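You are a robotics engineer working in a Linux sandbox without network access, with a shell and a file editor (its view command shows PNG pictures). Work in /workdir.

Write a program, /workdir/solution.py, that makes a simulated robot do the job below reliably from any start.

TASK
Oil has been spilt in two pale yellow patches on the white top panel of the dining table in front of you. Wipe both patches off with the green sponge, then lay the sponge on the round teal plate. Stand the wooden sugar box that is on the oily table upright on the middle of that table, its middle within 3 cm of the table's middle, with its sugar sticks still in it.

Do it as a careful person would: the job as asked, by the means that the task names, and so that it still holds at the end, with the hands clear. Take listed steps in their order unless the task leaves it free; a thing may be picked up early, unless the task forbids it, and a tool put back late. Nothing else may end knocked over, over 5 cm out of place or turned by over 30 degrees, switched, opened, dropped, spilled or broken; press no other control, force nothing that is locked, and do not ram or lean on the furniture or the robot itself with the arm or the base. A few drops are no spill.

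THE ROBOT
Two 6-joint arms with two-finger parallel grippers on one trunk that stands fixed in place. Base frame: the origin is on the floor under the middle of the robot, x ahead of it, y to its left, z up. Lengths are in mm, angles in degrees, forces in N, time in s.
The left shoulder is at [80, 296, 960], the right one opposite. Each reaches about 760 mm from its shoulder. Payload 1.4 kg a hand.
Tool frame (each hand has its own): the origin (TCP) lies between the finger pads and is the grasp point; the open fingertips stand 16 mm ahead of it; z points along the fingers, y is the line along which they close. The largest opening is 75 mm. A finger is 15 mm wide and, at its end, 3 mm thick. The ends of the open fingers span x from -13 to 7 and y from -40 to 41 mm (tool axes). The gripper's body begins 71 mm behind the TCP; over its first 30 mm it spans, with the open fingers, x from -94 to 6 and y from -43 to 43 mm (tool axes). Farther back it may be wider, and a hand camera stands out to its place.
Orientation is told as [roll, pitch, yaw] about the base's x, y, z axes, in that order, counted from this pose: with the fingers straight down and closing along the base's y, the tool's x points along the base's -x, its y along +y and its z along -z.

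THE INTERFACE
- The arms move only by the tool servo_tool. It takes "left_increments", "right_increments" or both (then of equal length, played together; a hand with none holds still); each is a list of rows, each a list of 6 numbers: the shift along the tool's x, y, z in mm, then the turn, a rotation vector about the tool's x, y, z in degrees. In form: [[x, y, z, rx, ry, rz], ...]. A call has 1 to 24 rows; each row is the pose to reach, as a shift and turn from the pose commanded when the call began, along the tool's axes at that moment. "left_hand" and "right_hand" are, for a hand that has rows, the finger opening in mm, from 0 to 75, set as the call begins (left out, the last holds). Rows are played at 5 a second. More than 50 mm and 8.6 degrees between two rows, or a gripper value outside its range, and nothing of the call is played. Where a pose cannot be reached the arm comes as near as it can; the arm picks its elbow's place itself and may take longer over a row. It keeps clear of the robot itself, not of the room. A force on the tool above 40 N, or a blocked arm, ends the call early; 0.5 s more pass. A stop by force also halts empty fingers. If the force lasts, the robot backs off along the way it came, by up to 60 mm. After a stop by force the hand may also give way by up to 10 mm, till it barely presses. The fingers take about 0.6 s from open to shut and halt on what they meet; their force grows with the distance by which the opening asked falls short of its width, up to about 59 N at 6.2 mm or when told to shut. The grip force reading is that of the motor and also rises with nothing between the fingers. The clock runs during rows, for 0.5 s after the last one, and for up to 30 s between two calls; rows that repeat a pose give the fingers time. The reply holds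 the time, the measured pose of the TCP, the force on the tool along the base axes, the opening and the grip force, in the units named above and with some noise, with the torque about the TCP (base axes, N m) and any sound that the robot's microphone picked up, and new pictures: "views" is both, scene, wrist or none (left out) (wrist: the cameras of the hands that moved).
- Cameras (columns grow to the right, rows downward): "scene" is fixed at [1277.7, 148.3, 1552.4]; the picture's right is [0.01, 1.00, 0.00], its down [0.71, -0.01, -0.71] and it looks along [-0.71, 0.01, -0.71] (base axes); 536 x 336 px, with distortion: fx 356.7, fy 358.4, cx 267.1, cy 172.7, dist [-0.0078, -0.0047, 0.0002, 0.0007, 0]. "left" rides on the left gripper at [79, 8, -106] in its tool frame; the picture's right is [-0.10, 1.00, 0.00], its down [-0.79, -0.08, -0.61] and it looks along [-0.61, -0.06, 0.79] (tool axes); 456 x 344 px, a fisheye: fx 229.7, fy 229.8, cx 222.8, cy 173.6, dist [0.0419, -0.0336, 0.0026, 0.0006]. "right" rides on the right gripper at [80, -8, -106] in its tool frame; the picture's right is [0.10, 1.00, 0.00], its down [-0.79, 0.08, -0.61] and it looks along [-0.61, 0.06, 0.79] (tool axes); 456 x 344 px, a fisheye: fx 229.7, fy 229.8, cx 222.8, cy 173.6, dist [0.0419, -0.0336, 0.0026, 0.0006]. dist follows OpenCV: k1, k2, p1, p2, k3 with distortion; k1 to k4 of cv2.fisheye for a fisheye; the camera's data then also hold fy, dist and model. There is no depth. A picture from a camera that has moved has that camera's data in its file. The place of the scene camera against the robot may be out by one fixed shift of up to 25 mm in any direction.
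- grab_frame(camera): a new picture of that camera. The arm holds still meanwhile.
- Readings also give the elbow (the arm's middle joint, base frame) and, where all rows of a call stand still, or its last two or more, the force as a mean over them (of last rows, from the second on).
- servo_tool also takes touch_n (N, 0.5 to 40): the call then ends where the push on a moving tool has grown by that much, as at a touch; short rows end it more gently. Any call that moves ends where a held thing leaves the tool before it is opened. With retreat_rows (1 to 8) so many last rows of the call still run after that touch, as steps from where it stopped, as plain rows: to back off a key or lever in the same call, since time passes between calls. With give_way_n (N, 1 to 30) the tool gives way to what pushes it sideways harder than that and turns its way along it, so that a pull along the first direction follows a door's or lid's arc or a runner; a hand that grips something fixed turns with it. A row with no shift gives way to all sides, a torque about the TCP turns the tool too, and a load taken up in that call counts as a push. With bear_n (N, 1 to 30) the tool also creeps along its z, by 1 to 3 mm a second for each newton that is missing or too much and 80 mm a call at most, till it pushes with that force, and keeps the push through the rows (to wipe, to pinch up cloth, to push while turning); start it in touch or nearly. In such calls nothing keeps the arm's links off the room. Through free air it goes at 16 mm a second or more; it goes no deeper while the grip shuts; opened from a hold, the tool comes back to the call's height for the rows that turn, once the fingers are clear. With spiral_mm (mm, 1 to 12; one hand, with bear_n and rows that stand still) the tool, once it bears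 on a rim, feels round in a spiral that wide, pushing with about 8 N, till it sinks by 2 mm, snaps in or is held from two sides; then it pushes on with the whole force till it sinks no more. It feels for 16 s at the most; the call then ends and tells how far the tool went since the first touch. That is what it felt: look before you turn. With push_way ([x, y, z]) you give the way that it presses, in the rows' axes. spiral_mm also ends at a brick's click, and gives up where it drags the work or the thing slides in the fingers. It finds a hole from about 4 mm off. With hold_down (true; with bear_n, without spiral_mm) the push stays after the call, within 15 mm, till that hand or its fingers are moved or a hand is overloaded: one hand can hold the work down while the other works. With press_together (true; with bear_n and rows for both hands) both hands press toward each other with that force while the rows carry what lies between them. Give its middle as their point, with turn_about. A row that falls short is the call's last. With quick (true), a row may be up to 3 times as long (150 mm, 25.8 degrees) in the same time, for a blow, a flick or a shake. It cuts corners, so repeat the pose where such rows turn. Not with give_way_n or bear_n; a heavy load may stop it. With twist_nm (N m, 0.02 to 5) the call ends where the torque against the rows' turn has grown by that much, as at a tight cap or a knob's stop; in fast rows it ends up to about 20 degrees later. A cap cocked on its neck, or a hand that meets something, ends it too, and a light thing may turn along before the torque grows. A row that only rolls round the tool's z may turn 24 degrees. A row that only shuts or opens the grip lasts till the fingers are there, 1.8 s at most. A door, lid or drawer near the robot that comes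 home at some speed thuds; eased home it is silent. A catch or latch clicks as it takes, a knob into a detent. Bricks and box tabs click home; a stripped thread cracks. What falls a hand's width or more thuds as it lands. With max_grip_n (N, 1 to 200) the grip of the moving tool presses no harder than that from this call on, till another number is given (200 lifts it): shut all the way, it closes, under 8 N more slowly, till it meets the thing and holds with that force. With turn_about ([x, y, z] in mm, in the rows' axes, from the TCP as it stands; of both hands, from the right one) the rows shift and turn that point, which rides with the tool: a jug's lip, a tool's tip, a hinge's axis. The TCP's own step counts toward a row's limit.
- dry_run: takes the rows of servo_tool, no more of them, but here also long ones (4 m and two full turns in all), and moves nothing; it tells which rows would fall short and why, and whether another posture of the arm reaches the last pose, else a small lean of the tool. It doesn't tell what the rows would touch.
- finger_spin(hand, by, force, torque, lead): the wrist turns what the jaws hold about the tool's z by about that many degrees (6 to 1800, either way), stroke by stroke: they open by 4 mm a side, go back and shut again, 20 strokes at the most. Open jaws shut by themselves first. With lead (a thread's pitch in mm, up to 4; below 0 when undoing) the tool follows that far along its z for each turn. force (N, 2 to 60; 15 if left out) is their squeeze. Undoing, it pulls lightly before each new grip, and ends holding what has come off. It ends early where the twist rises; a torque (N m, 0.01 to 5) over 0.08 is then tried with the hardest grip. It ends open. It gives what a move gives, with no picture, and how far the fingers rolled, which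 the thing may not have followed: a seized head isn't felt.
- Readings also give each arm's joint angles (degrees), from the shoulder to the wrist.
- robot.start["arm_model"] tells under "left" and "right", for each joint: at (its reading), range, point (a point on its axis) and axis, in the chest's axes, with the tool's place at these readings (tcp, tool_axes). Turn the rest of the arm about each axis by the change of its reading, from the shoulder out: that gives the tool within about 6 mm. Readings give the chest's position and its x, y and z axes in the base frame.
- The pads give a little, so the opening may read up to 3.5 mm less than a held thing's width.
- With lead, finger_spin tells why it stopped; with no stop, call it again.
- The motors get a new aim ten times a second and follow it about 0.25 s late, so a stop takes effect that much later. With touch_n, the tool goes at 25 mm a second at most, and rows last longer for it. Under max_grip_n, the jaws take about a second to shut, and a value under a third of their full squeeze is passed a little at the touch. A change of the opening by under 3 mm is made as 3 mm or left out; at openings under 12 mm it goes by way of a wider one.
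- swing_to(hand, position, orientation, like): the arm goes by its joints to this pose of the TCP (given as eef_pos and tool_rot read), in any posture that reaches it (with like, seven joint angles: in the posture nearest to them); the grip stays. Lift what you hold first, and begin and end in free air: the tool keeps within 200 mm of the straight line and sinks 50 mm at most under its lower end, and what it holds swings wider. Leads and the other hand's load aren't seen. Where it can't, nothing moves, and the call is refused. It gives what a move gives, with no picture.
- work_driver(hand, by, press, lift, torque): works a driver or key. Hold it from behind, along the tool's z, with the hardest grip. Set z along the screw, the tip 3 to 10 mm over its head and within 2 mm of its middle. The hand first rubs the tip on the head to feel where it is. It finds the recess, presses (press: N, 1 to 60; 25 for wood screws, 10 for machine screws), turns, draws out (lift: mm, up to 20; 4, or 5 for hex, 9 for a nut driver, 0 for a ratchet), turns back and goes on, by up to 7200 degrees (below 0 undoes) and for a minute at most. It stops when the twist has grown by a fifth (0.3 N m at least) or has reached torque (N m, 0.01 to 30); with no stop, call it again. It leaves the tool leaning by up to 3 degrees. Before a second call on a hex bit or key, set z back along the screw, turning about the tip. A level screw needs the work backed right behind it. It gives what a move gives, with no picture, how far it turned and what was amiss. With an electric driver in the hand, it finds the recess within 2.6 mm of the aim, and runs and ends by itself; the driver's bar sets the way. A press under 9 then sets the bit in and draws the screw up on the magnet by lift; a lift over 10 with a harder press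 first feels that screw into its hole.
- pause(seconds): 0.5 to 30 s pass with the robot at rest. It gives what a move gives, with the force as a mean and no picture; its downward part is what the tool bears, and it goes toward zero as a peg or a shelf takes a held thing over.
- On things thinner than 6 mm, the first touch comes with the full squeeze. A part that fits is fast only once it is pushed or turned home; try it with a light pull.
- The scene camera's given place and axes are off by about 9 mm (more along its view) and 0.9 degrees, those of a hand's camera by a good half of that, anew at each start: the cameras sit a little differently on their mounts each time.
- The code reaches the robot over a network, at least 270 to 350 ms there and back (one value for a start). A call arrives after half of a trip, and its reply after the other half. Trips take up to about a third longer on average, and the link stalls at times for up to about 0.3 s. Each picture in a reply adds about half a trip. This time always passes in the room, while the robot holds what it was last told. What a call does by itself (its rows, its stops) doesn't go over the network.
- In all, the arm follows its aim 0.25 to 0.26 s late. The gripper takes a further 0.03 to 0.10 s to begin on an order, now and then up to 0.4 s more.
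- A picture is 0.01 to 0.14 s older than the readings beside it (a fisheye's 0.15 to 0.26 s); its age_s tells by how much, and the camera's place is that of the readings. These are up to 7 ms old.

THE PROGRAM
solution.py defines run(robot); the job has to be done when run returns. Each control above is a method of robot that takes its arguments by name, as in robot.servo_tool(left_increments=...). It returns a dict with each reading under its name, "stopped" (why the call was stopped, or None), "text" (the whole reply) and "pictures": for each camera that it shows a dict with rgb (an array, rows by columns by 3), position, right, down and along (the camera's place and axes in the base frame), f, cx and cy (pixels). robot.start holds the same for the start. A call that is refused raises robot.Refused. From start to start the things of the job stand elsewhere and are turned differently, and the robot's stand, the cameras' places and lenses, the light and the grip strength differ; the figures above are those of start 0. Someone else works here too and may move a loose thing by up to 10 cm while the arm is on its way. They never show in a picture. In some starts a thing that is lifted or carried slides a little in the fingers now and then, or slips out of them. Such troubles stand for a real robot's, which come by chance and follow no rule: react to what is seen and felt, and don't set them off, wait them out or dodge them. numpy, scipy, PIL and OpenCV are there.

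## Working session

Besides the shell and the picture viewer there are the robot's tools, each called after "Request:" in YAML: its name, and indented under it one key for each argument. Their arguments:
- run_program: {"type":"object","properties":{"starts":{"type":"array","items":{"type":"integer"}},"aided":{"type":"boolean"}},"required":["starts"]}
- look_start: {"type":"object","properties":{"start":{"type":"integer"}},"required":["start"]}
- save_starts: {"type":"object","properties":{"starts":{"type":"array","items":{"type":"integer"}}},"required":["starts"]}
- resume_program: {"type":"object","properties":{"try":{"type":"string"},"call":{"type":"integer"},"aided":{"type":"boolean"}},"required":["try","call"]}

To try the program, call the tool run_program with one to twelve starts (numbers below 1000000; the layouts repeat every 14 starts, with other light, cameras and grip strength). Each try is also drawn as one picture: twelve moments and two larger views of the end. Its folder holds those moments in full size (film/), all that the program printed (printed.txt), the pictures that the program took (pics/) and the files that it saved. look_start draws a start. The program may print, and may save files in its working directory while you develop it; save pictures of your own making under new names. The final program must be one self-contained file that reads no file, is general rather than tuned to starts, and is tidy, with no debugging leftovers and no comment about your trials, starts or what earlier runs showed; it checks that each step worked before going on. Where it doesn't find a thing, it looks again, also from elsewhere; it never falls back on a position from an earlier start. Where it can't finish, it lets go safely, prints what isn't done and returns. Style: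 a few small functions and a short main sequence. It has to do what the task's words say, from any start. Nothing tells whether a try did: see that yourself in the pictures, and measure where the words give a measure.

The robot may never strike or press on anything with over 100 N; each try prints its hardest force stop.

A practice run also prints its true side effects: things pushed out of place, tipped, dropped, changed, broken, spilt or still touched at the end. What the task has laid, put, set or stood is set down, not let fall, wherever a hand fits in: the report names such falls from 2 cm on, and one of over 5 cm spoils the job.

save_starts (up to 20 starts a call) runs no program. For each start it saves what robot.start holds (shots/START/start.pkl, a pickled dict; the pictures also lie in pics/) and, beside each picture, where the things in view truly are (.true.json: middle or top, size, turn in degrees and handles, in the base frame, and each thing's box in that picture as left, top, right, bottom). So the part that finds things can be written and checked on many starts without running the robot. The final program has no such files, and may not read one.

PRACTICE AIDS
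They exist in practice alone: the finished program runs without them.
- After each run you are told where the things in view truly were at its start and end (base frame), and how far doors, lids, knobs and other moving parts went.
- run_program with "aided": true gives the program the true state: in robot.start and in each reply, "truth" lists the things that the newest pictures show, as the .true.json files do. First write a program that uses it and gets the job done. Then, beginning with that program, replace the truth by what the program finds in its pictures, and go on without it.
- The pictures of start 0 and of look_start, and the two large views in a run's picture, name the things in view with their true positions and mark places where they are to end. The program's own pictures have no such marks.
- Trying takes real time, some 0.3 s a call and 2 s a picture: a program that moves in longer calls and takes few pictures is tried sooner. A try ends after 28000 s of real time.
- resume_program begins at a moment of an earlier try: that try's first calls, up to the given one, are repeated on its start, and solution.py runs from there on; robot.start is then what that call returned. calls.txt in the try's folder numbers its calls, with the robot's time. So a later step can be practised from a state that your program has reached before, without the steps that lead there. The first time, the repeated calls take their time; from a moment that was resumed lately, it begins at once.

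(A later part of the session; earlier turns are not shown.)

Request:
run_program:
  starts: [0,1,2,3,4,5,6,7,8,9,10,13]
  aided: true

```text
start 0: the program ran to its end; ended at 97 s after 53 calls; force stops 0; side effects: spare sponge was laid on the spill, not wiped over it; picture: runs/015_start0/film.png
truly, at the start (base frame, mm): sponge middle [334.0, -64.0, 766.0]; teal plate middle [377.0, 308.0, 758.0], turned 15.0 degrees; wooden sugar box middle [615.0, 223.0, 777.0], turned 0.0 degrees; first dining table top [605.0, 90.0, 750.0], turned 0.0 degrees; sugar stick middle [615.0, 248.0, 759.0], turned 0.0 degrees; sugar stick middle [615.0, 223.0, 759.0], turned 0.0 degrees; sugar stick middle [615.0, 198.0, 759.0], turned 0.0 degrees
truly, at the end (base frame, mm): sponge middle [334.0, -65.0, 766.0]; teal plate middle [377.0, 308.0, 758.0], turned 15.0 degrees; wooden sugar box middle [614.0, 226.0, 777.0], turned -1.0 degrees; first dining table top [605.0, 90.0, 750.0], turned 0.0 degrees; sugar stick middle [615.0, 252.0, 759.0], turned -1.0 degrees; sugar stick middle [614.0, 227.0, 759.0], turned -1.0 degrees; sugar stick middle [614.0, 201.0, 759.0], turned -1.0 degrees; espresso cup middle [850.0, 270.0, 778.0], turned 0.0 degrees
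0.2] F[6.2, -0.5, -0.3] gap 49.9 0.0N 50  
## grasp
  44 t81.2 l n3 [619.5 281.9 837.8] [0.1, -24.7, -0.2] F[8.4, -0.7, 0.3] gap 49.9 0.1N   
  45 t82.8 l n3 [630.3 279.5 824.6] [-0.1, -26.7, -0.2] F[5.6, -0.4, 1.2] gap 49.9 0.1N   
  46 t84.0 l n2 [626.4 280.2 808.9] [-0.1, -25.1, 0.1] F[-3.3, -0.4, 0.0] gap 49.9 0.1N   
  47 t85.5 l n3 [628.2 280.1 792.6] [0.0, -24.4, 0.1] F[-4.8, -0.3, 1.4] gap 49.9 0.2N   
  48 t86.6 l n1 [631.7 280.1 793.9] [0.0, -25.0, -0.1] F[-3.4, -0.2, 0.1] gap 49.9 0.1N   
  49 t89.6 l n8 [631.8 279.8 793.8] [-0.1, -25.0, 0.0] F[-2.7, 1.1, -0.1] gap 5.5 59.1N 0 {'max_grip_n': 200} 
  50 t90.6 l n1 [631.8 279.8 793.8] [-0.1, -25.0, 0.0] F[-3.6, 0.6, 0.8] gap 5.5 59.2N  {'views': 'both'} 
  51 t93.2 l n5 [631.9 279.7 793.8] [0.1, -25.0, 0.0] F[-4.1, 0.1, -0.1] gap 39.6 0.0N 40  
  52 t95.3 l n6 [628.2 279.6 838.6] [0.1, -23.9, -0.2] F[-2.8, 0.5, -2.2] gap 39.6 0.1N   
  53 t96.5 l n2 [632.9 279.8 856.3] [0.1, -25.1, -0.3] F[0.0, 0.9, -1.2] gap 39.6 0.0N   
                                                                                                                                                                                                                                                                                                                                                                                                                                                                                                                                                                                                                                                                                                                                                                                                                                                                                                                                                                                                                                                                                                                                                                                                                                                                                                                                                                                                                                                            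                                                                                                end

start 1: the program ran to its end; ended at 93 s after 55 calls; force stops 0; side effects: spare sponge was laid on the spill, not wiped over it; picture: runs/015_start1/film.png
truly, at the start (base frame, mm): sponge middle [450.0, -150.0, 766.0]; teal plate middle [355.0, 168.0, 758.0], turned 19.0 degrees; wooden sugar box middle [606.0, 164.0, 777.0], turned 0.0 degrees; first dining table top [605.0, 40.0, 750.0], turned 0.0 degrees; sugar stick middle [606.0, 189.0, 759.0], turned 0.0 degrees; sugar stick middle [606.0, 164.0, 759.0], turned 0.0 degrees; sugar stick middle [606.0, 139.0, 759.0], turned 0.0 degrees
truly, at the end (base frame, mm): sponge middle [450.0, -150.0, 766.0]; teal plate middle [355.0, 168.0, 758.0], turned 19.0 degrees; wooden sugar box middle [605.0, 166.0, 777.0], turned 0.0 degrees; first dining table top [605.0, 40.0, 750.0], turned 0.0 degrees; sugar stick middle [605.0, 191.0, 759.0], turned -1.0 degrees; sugar stick middle [605.0, 166.0, 759.0], turned -1.0 degrees; sugar stick middle [605.0, 141.0, 759.0], turned -1.0 degrees; espresso cup middle [850.0, 220.0, 778.0], turned 0.0 degrees
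-29.8, -0.4] F[11.3, -1.4, -0.6] gap 49.6 0.1N   
  46 t79.1 l n3 [606.1 217.  820.1] [-0.2, -30.7, 0.0] F[3.7, -0.7, 0.3] gap 49.6 0.1N   
  47 t80.3 l n2 [608.2 217.3 813.4] [-0.3, -30.9, 0.0] F[-0.9, 0.2, 1.8] gap 49.6 0.0N   
  48 t81.3 l n1 [604.8 216.4 807. ] [0.1, -29.9, -0.3] F[-10.1, 1.3, 1.4] gap 49.6 0.0N   
  49 t82.7 l n3 [604.4 216.4 793. ] [0.2, -28.9, -0.4] F[-10.0, 2.0, 2.2] gap 49.6 0.1N   
  50 t83.8 l n1 [609.8 216.1 794.8] [0.0, -30.3, -0.2] F[-9.8, 1.9, 1.2] gap 49.6 0.1N   
  51 t86.6 l n8 [610.5 216.9 794.9] [-0.1, -30.3, 0.0] F[-3.4, -0.3, 0.3] gap 5.5 57.6N 0 {'max_grip_n': 200} 
  52 t87.6 l n1 [610.5 216.9 794.9] [-0.1, -30.3, 0.0] F[-3.0, -0.1, 0.9] gap 5.5 58.1N  {'views': 'both'} 
  53 t89.9 l n5 [610.6 217.1 794.9] [-0.1, -30.3, 0.0] F[-4.7, -0.1, 0.4] gap 39.5 0.0N 40  
  54 t92.1 l n7 [607.2 218.  839.8] [0.2, -29.0, -0.1] F[-0.9, 0.7, -1.9] gap 39.5 0.1N   
  55 t93.3 l n2 [610.5 217.  854.2] [0.0, -29.9, -0.1] F[-4.6, 1.4, -1.7] gap 39.5 0.1N   
                                                                                                                                                                                                                                                                                                                                                                                                                                                                                                                                                                                                                                                                                                                                                                                                                                                                                                                                                                                                                                                                                                                                                                                                                                                                                                                                                                                                                                                            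                                                                                                end

start 2: the program ran to its end; ended at 96 s after 56 calls; force stops 0; side effects: spare sponge was laid on the spill, not wiped over it; picture: runs/015_start2/film.png
truly, at the start (base frame, mm): sponge middle [459.0, -67.0, 766.0]; teal plate middle [375.0, 323.0, 758.0], turned 72.0 degrees; wooden sugar box middle [712.0, 183.0, 777.0], turned 0.0 degrees; first dining table top [605.0, 90.0, 750.0], turned 0.0 degrees; sugar stick middle [712.0, 208.0, 759.0], turned 0.0 degrees; sugar stick middle [712.0, 183.0, 759.0], turned 0.0 degrees; sugar stick middle [712.0, 158.0, 759.0], turned 0.0 degrees
truly, at the end (base frame, mm): sponge middle [459.0, -67.0, 766.0]; teal plate middle [375.0, 323.0, 758.0], turned 72.0 degrees; wooden sugar box middle [713.0, 187.0, 777.0], turned -3.0 degrees; first dining table top [605.0, 90.0, 750.0], turned 0.0 degrees; sugar stick middle [714.0, 213.0, 759.0], turned -2.0 degrees; sugar stick middle [713.0, 188.0, 759.0], turned -3.0 degrees; sugar stick middle [711.0, 163.0, 759.0], turned -3.0 degrees; espresso cup middle [850.0, 270.0, 778.0], turned 0.0 degrees
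.1, -37.7, -1.1] F[-4.7, 1.0, -0.8] gap 50.2 0.0N   
  47 t81.9 l n3 [680.4 239.9 821.5] [0.0, -38.7, -0.9] F[-9.4, 2.1, 0.8] gap 50.2 0.1N   
  48 t83.2 l n2 [684.4 239.9 813.6] [0.1, -38.9, -1.1] F[-8.3, -0.5, 1.2] gap 50.2 0.0N   
  49 t84.2 l n1 [681.8 240.2 808.4] [0.1, -38.3, -1.3] F[0.7, 0.2, 2.4] gap 50.2 0.0N   
  50 t85.6 l n3 [678.9 240.6 792.6] [0.1, -37.1, -1.2] F[-5.8, 0.6, 1.4] gap 50.2 0.1N   
  51 t86.8 l n1 [684.9 239.4 795.3] [0.0, -38.4, -1.1] F[-14.8, 2.0, 1.7] gap 50.2 0.1N   
  52 t89.6 l n8 [688.7 236.4 800.7] [-1.7, -39.4, 0.0] F[-6.5, 1.2, 1.8] gap 5.6 57.1N 0 {'max_grip_n': 200} 
  53 t90.6 l n1 [688.8 236.4 800.7] [-1.7, -39.4, 0.0] F[-6.6, 1.8, 1.8] gap 5.6 57.3N  {'views': 'both'} 
  54 t93.0 l n5 [687.9 237.5 798. ] [-1.1, -38.7, -0.3] F[0.7, -0.4, -0.8] gap 39.7 0.1N 40  
  55 t95.0 l n6 [684.3 239.1 842. ] [0.3, -36.7, -1.4] F[4.6, 0.3, -1.9] gap 39.7 0.1N   
  56 t96.3 l n2 [689.  238.  862.9] [0.3, -38.0, -1.3] F[-6.3, 1.0, -1.4] gap 39.7 0.1N   
                                                                                                                                                                                                                                                                                                                                                                                                                                                                                                                                                                                                                                                                                                                                                                                                                                                                                                                                                                                                                                                                                                                                                                                                                                                                                                                                                                                                                                                            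                                                                                                end

start 3: the program ran to its end; ended at 89 s after 50 calls; force stops 0; side effects: spare sponge was laid on the spill, not wiped over it; picture: runs/015_start3/film.png
truly, at the start (base frame, mm): sponge middle [500.0, -150.0, 766.0]; teal plate middle [406.0, 141.0, 758.0], turned -93.0 degrees; wooden sugar box middle [679.0, 273.0, 777.0], turned 0.0 degrees; first dining table top [655.0, 40.0, 750.0], turned 0.0 degrees; sugar stick middle [679.0, 248.0, 759.0], turned 0.0 degrees; sugar stick middle [679.0, 273.0, 759.0], turned 0.0 degrees; sugar stick middle [679.0, 298.0, 759.0], turned 0.0 degrees
truly, at the end (base frame, mm): sponge middle [500.0, -150.0, 766.0]; teal plate middle [406.0, 141.0, 758.0], turned -93.0 degrees; wooden sugar box middle [688.0, 251.0, 777.0], turned 7.0 degrees; first dining table top [655.0, 40.0, 750.0], turned 0.0 degrees; sugar stick middle [684.0, 277.0, 759.0], turned 7.0 degrees; sugar stick middle [687.0, 252.0, 759.0], turned 7.0 degrees; sugar stick middle [691.0, 227.0, 759.0], turned 7.0 degrees; espresso cup middle [900.0, 220.0, 778.0], turned 0.0 degrees
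 
  44 t78.9 l n7 [660.9 364.7 804.2] [-0.3, -35.3, -0.7] F[-7.5, -0.8, -1.1] gap 9.6 0.0N   
  45 t80.9 l n5 [661.7 364.5 806.7] [-0.4, -35.3, -0.6] F[-1.6, -0.4, -2.5] gap 49.6 0.0N 50  
## grasp
  46 t82.8 l n5 [660.1 337.1 838.4] [-0.3, -38.2, -0.6] F[1.3, 0.8, -1.2] gap 49.6 0.1N   
  47 t84.3 l n3 [669.  336.9 828.6] [-0.2, -39.9, -0.5] F[-10.3, 0.4, 3.6] gap 49.6 0.0N   
  48 t85.6 l n2 [675.5 337.2 828.1] [-0.1, -41.0, -0.5] F[0.6, 0.2, 5.8] gap 49.6 0.1N   
  49 t87.8 l n6 [660.2 335.9 779.5] [-0.1, -35.8, -0.3] F[-12.6, -0.4, 3.6] gap 49.6 0.1N   
  50 t89.2 l n3 [661.9 335.6 781.9] [0.2, -36.0, -0.9] F[1.5, -0.9, -0.2] gap 49.6 0.4N   
Traceback (most recent call last):
  File "solution.py", line 794, in run
    arm.grasp(name, pose, grip + UP * 8, pitch)
    ~~~~~~~~~^^^^^^^^^^^^^^^^^^^^^^^^^^^^^^^^^^
  File "solution.py", line 407, in grasp
    raise Setback(f"the fingers do not get down round the {name}")
<run_path>.Setback: the fingers do not get down round the box

                                                                                                                                                                                                                                                                                                                                                                                                                                                                                                                                                                                                                                                                                                                                                                                                                                                                                                                                                                                                                                                                                                                                                                                                                                                                                                                                                                                                                                                            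                                                                                                end

start 4: the program ran to its end; ended at 101 s after 59 calls; force stops 0; side effects: spare sponge was laid on the spill, not wiped over it; picture: runs/015_start4/film.png
truly, at the start (base frame, mm): sponge middle [450.0, -200.0, 766.0]; teal plate middle [409.0, 221.0, 758.0], turned 46.0 degrees; wooden sugar box middle [680.0, 141.0, 777.0], turned 0.0 degrees; first dining table top [605.0, -10.0, 750.0], turned 0.0 degrees
truly, at the end (base frame, mm): sponge middle [450.0, -200.0, 766.0]; teal plate middle [409.0, 221.0, 758.0], turned 46.0 degrees; wooden sugar box middle [678.0, 136.0, 777.0], turned 2.0 degrees; first dining table top [605.0, -10.0, 750.0], turned 0.0 degrees; sugar stick middle [677.0, 162.0, 759.0], turned 2.0 degrees; sugar stick middle [678.0, 137.0, 759.0], turned 2.0 degrees; sugar stick middle [679.0, 112.0, 759.0], turned 2.0 degrees; espresso cup middle [850.0, 170.0, 778.0], turned 0.0 degrees
0.1, -33.7, -0.5] F[6.6, -0.6, -1.8] gap 50.2 0.1N   
  50 t86.0 l n3 [664.8 192.  823.9] [-0.4, -34.8, 0.1] F[-8.0, 1.3, 0.4] gap 50.2 0.0N   
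  51 t87.2 l n2 [667.6 192.2 813.5] [-0.1, -35.1, 0.1] F[-5.8, 1.6, 2.0] gap 50.2 0.0N   
  52 t88.3 l n1 [663.9 193.  807.4] [0.1, -33.9, 0.2] F[-2.1, 0.1, -0.1] gap 50.2 0.1N   
  53 t89.8 l n3 [664.3 193.1 792.1] [0.3, -33.1, 0.0] F[-9.1, 2.2, 1.8] gap 50.2 0.0N   
  54 t90.9 l n1 [670.  192.5 795.3] [-0.1, -34.4, 0.1] F[4.5, -0.7, 1.2] gap 50.2 0.1N   
  55 t93.6 l n8 [670.8 192.8 794.4] [-0.2, -34.7, 0.3] F[1.3, -0.3, 1.3] gap 5.8 51.9N 0 {'max_grip_n': 200} 
  56 t94.7 l n1 [670.8 192.8 794.4] [-0.2, -34.7, 0.3] F[1.7, -0.1, 0.7] gap 5.8 51.9N  {'views': 'both'} 
  57 t97.2 l n5 [669.7 192.3 794.3] [-0.1, -34.4, 0.1] F[-7.1, 1.0, 0.7] gap 39.7 0.0N 40  
  58 t99.2 l n6 [665.8 194.5 837.4] [0.3, -32.8, 0.0] F[-1.2, -0.2, -2.4] gap 39.7 0.1N   
  59 t100.5 l n2 [671.  190.9 859.7] [-0.1, -34.1, -0.2] F[9.5, -1.6, -1.0] gap 39.7 0.0N   
                                                                                                                                                                                                                                                                                                                                                                                                                                                                                                                                                                                                                                                                                                                                                                                                                                                                                                                                                                                                                                                                                                                                                                                                                                                                                                                                                                                                                                                                                                                                                            end

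start 5: the program ran to its end; ended at 94 s after 55 calls; force stops 0; side effects: spare sponge was laid on the spill, not wiped over it; picture: runs/015_start5/film.png
truly, at the start (base frame, mm): sponge middle [450.0, -150.0, 766.0]; teal plate middle [359.0, 164.0, 758.0], turned -178.0 degrees; wooden sugar box middle [599.0, 187.0, 777.0], turned 0.0 degrees; first dining table top [605.0, 40.0, 750.0], turned 0.0 degrees; sugar stick middle [599.0, 162.0, 759.0], turned 0.0 degrees; sugar stick middle [599.0, 187.0, 759.0], turned 0.0 degrees; sugar stick middle [599.0, 212.0, 759.0], turned 0.0 degrees
truly, at the end (base frame, mm): sponge middle [450.0, -150.0, 766.0]; teal plate middle [359.0, 164.0, 758.0], turned -178.0 degrees; wooden sugar box middle [600.0, 187.0, 777.0], turned 0.0 degrees; first dining table top [605.0, 40.0, 750.0], turned 0.0 degrees; sugar stick middle [599.0, 212.0, 759.0], turned 0.0 degrees; sugar stick middle [600.0, 187.0, 759.0], turned 0.0 degrees; sugar stick middle [600.0, 162.0, 759.0], turned 0.0 degrees; espresso cup middle [850.0, 220.0, 778.0], turned 0.0 degrees
 F[-0.2, -0.8, -2.8] gap 49.5 0.1N 50  
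## grasp
  46 t79.3 l n3 [582.8 252.  840.6] [-0.3, -30.1, -0.7] F[6.3, -0.4, -1.1] gap 49.5 0.0N   
  47 t80.3 l n1 [580.  252.1 836.9] [0.1, -29.9, -0.5] F[6.3, -0.2, -1.1] gap 49.5 0.0N   
  48 t81.8 l n3 [586.5 249.4 818.4] [0.0, -30.6, -0.5] F[-4.1, 1.4, 0.6] gap 49.5 0.1N   
  49 t82.8 l n1 [587.9 249.9 810. ] [0.0, -30.4, -0.5] F[-4.7, 1.4, 1.1] gap 49.5 0.1N   
  50 t84.2 l n3 [591.1 250.4 795.3] [0.1, -29.9, -0.4] F[-4.4, 1.1, 0.9] gap 49.5 0.0N   
  51 t87.1 l n8 [593.4 250.5 795. ] [0.2, -30.1, -0.6] F[-2.9, 0.7, 1.8] gap 5.6 52.3N 0 {'max_grip_n': 200} 
  52 t88.1 l n1 [593.4 250.5 795. ] [0.2, -30.1, -0.6] F[-2.3, 0.0, 1.3] gap 5.6 52.1N  {'views': 'both'} 
  53 t90.4 l n5 [593.9 250.3 795.2] [0.2, -30.3, -0.6] F[-1.3, 0.3, -0.4] gap 39.6 0.1N 40  
  54 t92.5 l n6 [590.8 250.5 840.3] [0.4, -28.7, -0.7] F[-0.3, -0.3, -2.1] gap 39.6 0.2N   
  55 t93.7 l n2 [595.2 250.6 858.2] [-0.2, -30.1, -0.4] F[9.1, -1.1, -2.5] gap 39.6 0.1N   
                                                                                                                                                                                                                                                                                                                                                                                                                                                                                                                                                                                                                                                                                                                                                                                                                                                                                                                                                                                                                                                                                                                                                                                                                                                                                                                                                                                                                                                                                                    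                                                        end

start 6: the program ran to its end; ended at 93 s after 55 calls; force stops 0; side effects: spare sponge was laid on the spill, not wiped over it; picture: runs/015_start6/film.png
truly, at the start (base frame, mm): sponge middle [400.0, -200.0, 766.0]; teal plate middle [313.0, 165.0, 758.0], turned 66.0 degrees; wooden sugar box middle [537.0, 142.0, 777.0], turned 0.0 degrees; first dining table top [555.0, -10.0, 750.0], turned 0.0 degrees; sugar stick middle [537.0, 142.0, 759.0], turned 0.0 degrees; sugar stick middle [537.0, 167.0, 759.0], turned 0.0 degrees; sugar stick middle [537.0, 117.0, 759.0], turned 0.0 degrees
truly, at the end (base frame, mm): sponge middle [400.0, -200.0, 766.0]; teal plate middle [313.0, 165.0, 758.0], turned 66.0 degrees; wooden sugar box middle [539.0, 140.0, 777.0], turned -3.0 degrees; first dining table top [555.0, -10.0, 750.0], turned 0.0 degrees; sugar stick middle [540.0, 166.0, 759.0], turned -2.0 degrees; sugar stick middle [539.0, 141.0, 759.0], turned -2.0 degrees; sugar stick middle [537.0, 116.0, 759.0], turned -2.0 degrees; espresso cup middle [800.0, 170.0, 778.0], turned 0.0 degrees
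. ] [-0.9, -25.4, 5.1] F[7.0, -0.3, -0.1] gap 49.9 0.0N   
  46 t78.5 l n1 [523.2 197.  836.8] [0.3, -25.0, 4.7] F[5.1, -0.7, -0.3] gap 49.9 0.0N   
  47 t80.0 l n3 [530.4 197.4 817.2] [0.1, -25.4, 5.0] F[1.0, -1.3, 0.4] gap 49.9 0.0N   
  48 t81.0 l n1 [532.7 195.9 812. ] [-0.3, -25.5, 5.0] F[-3.9, 0.2, 1.3] gap 49.9 0.2N   
  49 t82.1 l n1 [532.4 197.4 807.7] [-0.1, -25.2, 4.6] F[-8.8, 1.6, 0.9] gap 49.9 0.0N   
  50 t83.5 l n3 [532.1 198.1 794.5] [0.3, -24.7, 4.5] F[-7.9, 1.4, 1.1] gap 49.9 0.0N   
  51 t86.3 l n8 [536.5 194.7 798. ] [-1.0, -25.2, 5.0] F[-2.8, -0.2, 2.9] gap 5.8 60.6N 0 {'max_grip_n': 200} 
  52 t87.4 l n1 [536.5 194.7 798.1] [-1.1, -25.2, 5.0] F[-2.7, 1.1, 2.4] gap 5.8 60.2N  {'views': 'both'} 
  53 t89.8 l n5 [536.6 196.4 798.1] [-0.6, -25.2, 5.0] F[-1.3, 0.0, 1.2] gap 39.7 0.1N 40  
  54 t91.8 l n6 [531.1 198.  840.8] [0.8, -23.2, 4.4] F[0.0, 0.0, -2.1] gap 39.7 0.0N   
  55 t93.2 l n2 [538.2 195.9 859.8] [0.1, -25.2, 4.7] F[-2.6, 0.5, -1.6] gap 39.7 0.0N   
                                                                                                                                                                                                                                                                                                                                                                                                                                                                                                                                                                                                                                                                                                                                                                                                                                                                                                                                                                                                                                                                                                                                                                                                                                                                                                                                                                                                                                                            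                                                                                                end

start 7: the program ran to its end; ended at 88 s after 50 calls; force stops 0; side effects: spare sponge was laid on the spill, not wiped over it; picture: runs/015_start7/film.png
truly, at the start (base frame, mm): sponge middle [400.0, -150.0, 766.0]; teal plate middle [358.0, 162.0, 758.0], turned 86.0 degrees; wooden sugar box middle [659.0, 166.0, 777.0], turned 0.0 degrees; first dining table top [555.0, 40.0, 750.0], turned 0.0 degrees; sugar stick middle [659.0, 141.0, 759.0], turned 0.0 degrees; sugar stick middle [659.0, 166.0, 759.0], turned 0.0 degrees; sugar stick middle [659.0, 191.0, 759.0], turned 0.0 degrees
truly, at the end (base frame, mm): sponge middle [400.0, -150.0, 766.0]; teal plate middle [358.0, 162.0, 758.0], turned 86.0 degrees; wooden sugar box middle [659.0, 166.0, 777.0], turned 0.0 degrees; first dining table top [555.0, 40.0, 750.0], turned 0.0 degrees; sugar stick middle [660.0, 191.0, 759.0], turned 0.0 degrees; sugar stick middle [659.0, 166.0, 759.0], turned 0.0 degrees; sugar stick middle [659.0, 141.0, 759.0], turned 0.0 degrees; espresso cup middle [800.0, 220.0, 778.0], turned 0.0 degrees
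[-7.6, -0.1, -1.9] gap 10.2 0.1N   
  41 t71.8 l n5 [649.  257.7 804.4] [0.2, -31.7, -0.7] F[-1.4, -0.3, -2.0] gap 50.2 0.0N 50  
## grasp
  42 t73.6 l n5 [647.1 229.1 838.8] [0.0, -33.8, -0.9] F[1.8, 0.1, -1.8] gap 50.2 0.0N   
  43 t75.2 l n4 [655.7 227.3 827.3] [-0.5, -35.4, -0.2] F[8.2, -1.2, 0.9] gap 50.2 0.1N   
  44 t76.4 l n2 [652.6 228.3 807.1] [0.0, -34.0, -0.3] F[-14.0, 2.8, 1.2] gap 50.2 0.1N   
  45 t77.8 l n3 [654.1 228.1 796.2] [0.1, -33.6, -0.4] F[-11.0, 2.2, 1.4] gap 50.2 0.0N   
  46 t80.7 l n8 [655.  227.6 796.5] [0.0, -33.8, -0.3] F[-2.6, 0.5, 1.7] gap 5.4 58.4N 0 {'max_grip_n': 200} 
  47 t81.7 l n1 [655.  227.6 796.5] [0.0, -33.8, -0.3] F[-2.3, 0.3, 2.2] gap 5.4 58.0N  {'views': 'both'} 
  48 t84.0 l n5 [656.  227.4 796.1] [-0.1, -34.2, -0.3] F[-2.8, -0.2, 1.8] gap 39.5 0.1N 40  
  49 t86.2 l n7 [652.  228.2 836.3] [0.3, -32.4, -0.5] F[6.3, -1.0, -2.4] gap 39.5 0.0N   
  50 t87.6 l n3 [656.8 227.  860.6] [-0.1, -34.1, -0.4] F[-4.4, 1.4, -0.9] gap 39.5 0.0N   
                                                                                                                                                                                                                                                                                                                                                                                                                                                                                                                                                                                                                                                                                                                                                                                                                                                                                                                                                                                                                                                                                                                                                                                                                                                                                                                                                                                                                                                            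                                                                                                end

start 8: the program ran to its end; ended at 98 s after 54 calls; force stops 0; side effects: spare sponge was laid on the spill, not wiped over it; picture: runs/015_start8/film.png
truly, at the start (base frame, mm): sponge middle [450.0, -100.0, 766.0]; teal plate middle [371.0, 236.0, 758.0], turned 155.0 degrees; wooden sugar box middle [661.0, 245.0, 777.0], turned 0.0 degrees; first dining table top [605.0, 90.0, 750.0], turned 0.0 degrees; sugar stick middle [661.0, 245.0, 759.0], turned 0.0 degrees; sugar stick middle [661.0, 270.0, 759.0], turned 0.0 degrees; sugar stick middle [661.0, 220.0, 759.0], turned 0.0 degrees
truly, at the end (base frame, mm): sponge middle [450.0, -100.0, 766.0]; teal plate middle [371.0, 236.0, 758.0], turned 155.0 degrees; wooden sugar box middle [661.0, 241.0, 777.0], turned 0.0 degrees; first dining table top [605.0, 90.0, 750.0], turned 0.0 degrees; sugar stick middle [661.0, 267.0, 759.0], turned 0.0 degrees; sugar stick middle [661.0, 242.0, 759.0], turned 0.0 degrees; sugar stick middle [661.0, 217.0, 759.0], turned 0.0 degrees; espresso cup middle [850.0, 270.0, 778.0], turned 0.0 degrees
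0.2] F[-0.5, 0.0, -1.8] gap 9.6 0.1N   
  45 t81.7 l n5 [656.3 329.1 806.8] [-0.1, -31.4, -0.1] F[1.8, -0.4, -2.5] gap 49.6 0.2N 50  
## grasp
  46 t83.8 l n5 [653.3 302.  838.8] [-0.3, -33.9, -0.3] F[13.6, 0.2, -1.4] gap 49.6 0.1N   
  47 t85.5 l n4 [661.7 301.9 824.6] [0.3, -35.3, -0.5] F[-0.9, 0.1, 1.7] gap 49.6 0.0N   
  48 t86.7 l n2 [659.4 301.4 808.4] [-0.1, -34.2, 0.3] F[-2.9, 0.9, 2.1] gap 49.6 0.0N   
  49 t88.2 l n3 [660.2 301.4 793.9] [-0.1, -33.5, 0.3] F[-7.2, 1.1, 1.5] gap 49.6 0.0N   
  50 t91.1 l n8 [664.  300.4 795. ] [-0.5, -34.0, 0.5] F[-3.4, 0.0, 1.7] gap 5.6 57.8N 0 {'max_grip_n': 200} 
  51 t92.2 l n1 [664.  300.4 795. ] [-0.5, -34.0, 0.5] F[-3.6, 0.2, 0.7] gap 5.6 58.2N  {'views': 'both'} 
  52 t94.7 l n5 [664.  300.3 795. ] [-0.4, -34.0, 0.4] F[-4.0, 0.5, 0.4] gap 39.7 0.0N 40  
  53 t96.9 l n6 [660.9 300.2 836.5] [0.2, -32.4, -0.2] F[-6.2, 0.1, -3.0] gap 39.7 0.0N   
  54 t98.2 l n2 [663.6 299.8 857.6] [0.0, -34.3, -0.1] F[13.7, -0.1, 0.1] gap 39.7 0.1N   
                                                                                                                                                                                                                                                                                                                                                                                                                                                                                                                                                                                                                                                                                                                                                                                                                                                                                                                                                                                                                                                                                                                                                                                                                                                                                                                                                                                                                                                            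                                                                                                end

start 9: the program ran to its end; ended at 95 s after 56 calls; force stops 0; side effects: spare sponge was laid on the spill, not wiped over it; picture: runs/015_start9/film.png
truly, at the start (base frame, mm): sponge middle [450.0, -150.0, 766.0]; teal plate middle [374.0, 184.0, 758.0], turned -111.0 degrees; wooden sugar box middle [618.0, 128.0, 777.0], turned 0.0 degrees; first dining table top [605.0, 40.0, 750.0], turned 0.0 degrees; sugar stick middle [618.0, 103.0, 759.0], turned 0.0 degrees
truly, at the end (base frame, mm): sponge middle [450.0, -150.0, 766.0]; teal plate middle [374.0, 184.0, 758.0], turned -111.0 degrees; wooden sugar box middle [618.0, 126.0, 777.0], turned -1.0 degrees; first dining table top [605.0, 40.0, 750.0], turned 0.0 degrees; sugar stick middle [619.0, 151.0, 759.0], turned -1.0 degrees; sugar stick middle [618.0, 126.0, 759.0], turned -1.0 degrees; sugar stick middle [618.0, 101.0, 759.0], turned -1.0 degrees; espresso cup middle [850.0, 220.0, 778.0], turned 0.0 degrees
[2.6, -0.1, -2.9] gap 50.2 0.0N 50  
## grasp
  47 t80.6 l n3 [598.1 170.6 840.2] [-0.1, -30.0, -4.3] F[8.4, -1.4, -0.2] gap 50.2 0.1N   
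  48 t81.6 l n1 [595.7 169.3 837.1] [-0.1, -30.0, -4.1] F[6.7, -1.4, -0.1] gap 50.2 0.0N   
  49 t83.0 l n3 [603.5 167.7 819.8] [-0.2, -31.0, -3.9] F[-8.3, 2.9, -0.7] gap 50.2 0.0N   
  50 t84.2 l n2 [604.4 167.7 810.1] [0.0, -30.5, -4.0] F[-11.9, 3.4, 0.7] gap 50.2 0.1N   
  51 t85.6 l n3 [605.2 168.8 794.9] [0.2, -29.8, -3.9] F[-3.6, 0.6, 1.4] gap 50.2 0.0N   
  52 t88.4 l n8 [606.4 169.2 795.2] [0.4, -29.9, -3.9] F[-7.4, 1.4, 0.8] gap 5.3 55.9N 0 {'max_grip_n': 200} 
  53 t89.5 l n1 [606.4 169.2 795.2] [0.4, -29.9, -3.9] F[-6.5, 1.8, 0.9] gap 5.3 55.6N  {'views': 'both'} 
  54 t91.7 l n5 [606.5 169.3 795.2] [0.3, -29.9, -3.9] F[-3.9, 1.0, 0.5] gap 39.5 0.1N 40  
  55 t93.9 l n7 [603.5 169.7 837.1] [0.5, -28.5, -4.2] F[-2.1, -0.4, -3.0] gap 39.5 0.1N   
  56 t95.2 l n2 [606.9 169.1 859.1] [-0.2, -30.4, -4.1] F[6.0, -0.9, -0.8] gap 39.5 0.1N   
                                                                                                                                                                                                                                                                                                                                                                                                                                                                                                                                                                                                                                                                                                                                                                                                                                                                                                                                                                                                                                                                                                                                                                                                                                                                                                                                                                                                                                                                                                                                                            end

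start 10: the program ran to its end; ended at 96 s after 54 calls; force stops 0; side effects: spare sponge was laid on the spill, not wiped over it; picture: runs/015_start10/film.png
truly, at the start (base frame, mm): sponge middle [450.0, -150.0, 766.0]; teal plate middle [345.0, 287.0, 758.0], turned -107.0 degrees; wooden sugar box middle [626.0, 212.0, 777.0], turned 0.0 degrees; first dining table top [605.0, 40.0, 750.0], turned 0.0 degrees; sugar stick middle [626.0, 187.0, 759.0], turned 0.0 degrees; sugar stick middle [626.0, 212.0, 759.0], turned 0.0 degrees; sugar stick middle [626.0, 237.0, 759.0], turned 0.0 degrees
truly, at the end (base frame, mm): sponge middle [450.0, -150.0, 766.0]; teal plate middle [345.0, 287.0, 758.0], turned -107.0 degrees; wooden sugar box middle [628.0, 206.0, 777.0], turned 1.0 degrees; first dining table top [605.0, 40.0, 750.0], turned 0.0 degrees; sugar stick middle [627.0, 231.0, 759.0], turned 1.0 degrees; sugar stick middle [628.0, 206.0, 759.0], turned 1.0 degrees; sugar stick middle [628.0, 181.0, 759.0], turned 1.0 degrees; espresso cup middle [850.0, 220.0, 778.0], turned 0.0 degrees
.6, 0.7] F[-0.4, 0.4, -0.6] gap 50.4 0.0N 50  
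## grasp
  45 t79.3 l n4 [601.3 269.3 838.5] [-0.2, -30.1, 0.5] F[4.0, -0.1, -1.3] gap 50.4 0.0N   
  46 t80.4 l n1 [596.8 269.6 836.3] [0.1, -29.7, 0.6] F[8.2, 0.6, -1.3] gap 50.4 0.0N   
  47 t82.0 l n3 [605.6 269.2 820.6] [0.0, -30.8, 0.9] F[-12.2, 0.6, 0.6] gap 50.4 0.1N   
  48 t83.2 l n2 [607.6 268.2 809.8] [-0.1, -30.6, 0.9] F[-7.8, 2.0, 2.0] gap 50.4 0.1N   
  49 t84.7 l n3 [608.7 269.1 796. ] [-0.1, -29.9, 1.0] F[-1.0, 0.3, 1.1] gap 50.4 0.0N   
  50 t87.5 l n8 [610.4 266.7 796.4] [-0.7, -30.3, 1.3] F[-5.9, 0.9, 0.6] gap 5.5 53.0N 0 {'max_grip_n': 200} 
  51 t88.6 l n1 [610.4 266.7 796.4] [-0.7, -30.3, 1.3] F[-6.3, 0.3, 0.8] gap 5.5 53.3N  {'views': 'both'} 
  52 t91.8 l n5 [610.6 267.1 796.8] [-0.9, -30.3, 1.4] F[-0.2, -0.7, -0.5] gap 39.6 0.0N 40  
  53 t94.4 l n7 [606.8 268.4 838.8] [0.5, -28.3, 0.7] F[0.0, 0.1, -2.0] gap 39.6 0.0N   
  54 t95.6 l n2 [610.7 267.5 858.1] [0.4, -30.1, 0.6] F[-6.5, 0.4, -1.9] gap 39.6 0.1N   
                                                                                                                                                                                                                                                                                                                                                                                                                                                                                                                                                                                                                                                                                                                                                                                                                                                                                                                                                                                                                                                                                                                                                                                                                                                                                                                                                                                                                                                                                                           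                                                 end

start 13: the program ran to its end; ended at 103 s after 59 calls; force stops 0; side effects: spare sponge was laid on the spill, not wiped over it; picture: runs/015_start13/film.png
truly, at the start (base frame, mm): sponge middle [450.0, -100.0, 766.0]; teal plate middle [372.0, 305.0, 758.0], turned -157.0 degrees; wooden sugar box middle [660.0, 293.0, 777.0], turned 0.0 degrees; first dining table top [605.0, 90.0, 750.0], turned 0.0 degrees
truly, at the end (base frame, mm): sponge middle [450.0, -100.0, 766.0]; teal plate middle [372.0, 305.0, 758.0], turned -157.0 degrees; wooden sugar box middle [659.0, 289.0, 777.0], turned -2.0 degrees; first dining table top [605.0, 90.0, 750.0], turned 0.0 degrees; sugar stick middle [659.0, 314.0, 759.0], turned -2.0 degrees; sugar stick middle [659.0, 289.0, 759.0], turned -2.0 degrees; sugar stick middle [658.0, 264.0, 759.0], turned -2.0 degrees; espresso cup middle [850.0, 270.0, 778.0], turned 0.0 degrees
7, -0.1, -2.8] gap 10.4 0.0N   
  50 t86.5 l n5 [618.8 364.7 809.8] [-0.3, -31.8, -0.3] F[-1.7, 0.5, -2.0] gap 50.3 0.1N 50  
## grasp
  51 t88.1 l n4 [614.9 336.7 836.5] [-0.4, -33.7, -0.9] F[9.4, 0.6, 0.4] gap 50.3 0.1N   
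  52 t89.6 l n3 [625.6 338.1 827. ] [0.2, -36.0, -0.8] F[2.4, 1.5, 1.2] gap 50.3 0.0N   
  53 t90.9 l n2 [620.2 337.5 806.5] [-0.1, -33.9, -0.2] F[-13.4, -1.8, 0.3] gap 50.3 0.0N   
  54 t92.4 l n3 [622.4 337.3 793. ] [-0.1, -33.4, -0.2] F[-8.6, -0.1, 1.5] gap 50.3 0.1N   
  55 t95.3 l n8 [623.7 336.3 793.6] [-0.4, -33.7, 0.0] F[-6.2, 0.3, 0.2] gap 5.6 54.0N 0 {'max_grip_n': 200} 
  56 t96.4 l n1 [623.7 336.3 793.6] [-0.4, -33.7, 0.0] F[-6.6, -0.8, 1.0] gap 5.6 53.9N  {'views': 'both'} 
  57 t98.9 l n5 [623.8 336.4 793.6] [-0.4, -33.7, 0.0] F[-6.6, 0.1, 1.0] gap 39.6 0.0N 40  
  58 t101.2 l n7 [620.5 336.  836.6] [-0.3, -32.2, -0.4] F[-4.3, -0.3, -3.4] gap 39.6 0.0N   
  59 t102.4 l n2 [623.3 337.  854.2] [0.2, -34.1, -0.7] F[-1.5, -0.6, -1.4] gap 39.6 0.1N   
                                                                                                                                                                                                                                                                                                                                                                                                                                                                                                                                                                                                                                                                                                                                                                                                                                                                                                                                                                                                                                                                                                                                                                                                                                                                                                                                                                                                                                                                                                                                                            end
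```

```bash
cd /workdir; grep -v "scene " runs/015_start3/printed.txt | cut -c1-150 | sed -n 28,75p
```

```text
    offset right [-15.8 -14.3  -1.9]
  14 t24.7 r n3 [ 504.6 -138.5  804.6] [-0.2, -37.5, -0.2] F[-6.4, -2.1, 2.9] gap 75.0 0.0N   
  15 t25.8 r n1 [ 508.2 -136.7  806.4] [0.1, -38.0, -0.4] F[-4.4, -1.8, -0.1] gap 75.0 0.1N   
  16 t27.0 r n2 [ 512.6 -135.5  795. ] [0.4, -38.5, -0.5] F[-1.8, -0.2, 2.8] gap 75.0 0.0N   
  17 t28.1 r n1 [ 507.6 -137.6  789.5] [0.3, -38.1, -0.7] F[0.2, -1.0, 1.2] gap 75.0 0.1N   
  18 t29.3 r n2 [ 509.5 -137.1  778.8] [0.3, -38.3, -0.6] F[-0.2, 0.7, 2.6] gap 75.0 0.0N   
## touch
  19 t32.2 r n10 [ 509.1 -137.5  765. ] [-0.2, -38.2, -0.3] F[-2.8, -0.6, 5.2] gap 75.0 0.0N  {'bear_n': 1.5} 
  20 t34.2 r n6 [ 509.2 -137.6  765. ] [-0.3, -38.2, -0.3] F[-3.1, 0.0, 6.4] gap 75.0 0.0N  {'bear_n': 1.5} 
  21 t36.5 r n7 [ 504.7 -140.2  806.5] [-1.0, -36.8, 0.2] F[0.4, 0.5, -3.2] gap 75.0 0.0N   
  22 t37.8 r n2 [ 508.8 -137.4  825.4] [0.0, -37.7, -0.3] F[-0.4, 0.5, -3.2] gap 75.0 0.1N   
  23 t39.5 r n4 [ 510.1 -138.7  905.8] [0.3, -38.1, -0.6] F[-0.5, 0.9, -4.3] gap 75.0 0.2N   
  24 t42.2 r n9 [ 305.9 -383.9  981.8] [0.7, -0.7, -0.1] F[-4.8, 3.7, -2.5] gap 75.0 0.0N   
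  25 t44.9 l n9 [546.6 282.2 907.4] [-0.5, -10.9, -1.4] F[-12.0, 1.3, -3.9] gap 75.0 0.0N   
  26 t45.9 l n1 [546.7 282.  907.5] [-0.5, -10.9, -1.4] F[-9.0, 1.5, -2.7] gap 75.0 0.0N  {'views': 'both'} 
    [26] wrist box [682.5 270.6 748.7  -0.9] score 0.92
    offset left [-15.2 -13.9  -1.3]
  27 t47.9 l n1 [564.5 291.5 898.9] [0.0, -10.1, -2.1] F[-4.9, 0.2, -1.6] gap 75.0 0.1N   
  28 t49.0 l n1 [564.5 291.4 898.9] [-0.1, -10.1, -2.1] F[-6.3, 0.3, -1.8] gap 75.0 0.1N  {'views': 'both'} 
    [28] wrist box [698.3 284.1 748.4  -0.6] score 0.91
    offset left [-14.6 -14.3  -2.8]
  29 t51.8 l n5 [638.2 337.6 869.6] [0.1, -36.3, -0.6] F[9.4, -0.2, 0.2] gap 75.0 0.0N   
  30 t52.8 l n1 [638.8 337.6 883.8] [0.5, -38.2, -1.1] F[10.7, 0.3, 0.2] gap 75.0 0.1N   
## look box (-30, 0, 95)
  31 t53.9 l n1 [638.7 337.8 883.5] [0.5, -38.2, -1.1] F[6.5, 0.4, 0.1] gap 75.0 0.0N  {'views': 'both'} 
    [31] wrist box [698.7 286.4 751.7  -4.6] score 0.77
    offset left [-14.6 -14.3  -2.8]
  32 t56.4 l n2 [648.2 338.2 865.1] [0.1, -39.0, -0.8] F[-12.3, -1.5, -1.0] gap 75.0 0.0N   
  33 t57.4 l n1 [647.5 337.7 855.3] [-0.2, -38.2, -0.5] F[-5.3, -0.4, 1.3] gap 75.0 0.1N   
## look box (-20, 0, 68)
  34 t58.5 l n1 [647.5 337.7 855.4] [-0.2, -38.2, -0.5] F[-4.7, -0.3, -0.3] gap 75.0 0.0N  {'views': 'both'} 
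    [34] wrist box [701.2 283.7 748.9  -6. ] score 0.70
    offset left [-14.6 -14.3  -2.8]
  35 t60.9 l n2 [656.2 337.7 827.9] [-0.1, -37.5, -0.5] F[-8.3, -0.3, 1.3] gap 75.0 0.0N   
## look box (-10, 0, 42)
  36 t61.9 l n1 [656.2 337.7 828. ] [-0.1, -37.5, -0.5] F[-6.9, 0.6, 0.4] gap 75.0 0.0N  {'views': 'both'} 
    [36] wrist box [700.1 284.6 749.6  -4.9] score 0.71
    offset left [-14.6 -14.3  -2.8]
  37 t65.4 l n5 [660.  337.1 830.2] [-0.1, -38.0, -0.4] F[-1.2, 0.2, 0.9] gap 9.6 0.1N 10  
  38 t67.2 l n4 [670.7 363.4 829.3] [-0.1, -38.2, -0.2] F[-12.4, -2.0, 0.8] gap 9.6 0.1N   
  39 t69.0 l n5 [669.8 365.  800.3] [0.0, -38.3, -0.5] F[1.3, 0.6, 2.4] gap 9.6 0.0N   
  40 t70.5 l n3 [673.  366.9 784.1] [0.6, -38.8, -1.1] F[-2.9, -0.2, 3.9] gap 9.6 0.0N   
  41 t71.8 l n2 [669.8 365.9 774.1] [0.2, -38.0, -1.0] F[0.0, 0.9, 2.4] gap 9.6 0.1N   
## touch
  42 t74.6 l n10 [669.7 365.7 773. ] [0.2, -38.0, -1.0] F[-2.4, -0.2, 5.0] gap 9.6 0.0N  {'bear_n': 1.5} 
  43 t76.6 l n6 [669.7 366.  772.8] [0.2, -38.0, -1.0] F[-5.5, -0.5, 5.8] gap 9.6 0.0N  {'bear_n': 1.5} 
  44 t78.9 l n7 [660.9 364.7 804.2] [-0.3, -35.3, -0.7] F[-7.5, -0.8, -1.1] gap 9.6 0.0N   
  45 t80.9 l n5 [661.7 364.5 806.7] [-0.4, -35.3, -0.6] F[-1.6, -0.4, -2.5] gap 49.6 0.0N 50  
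```

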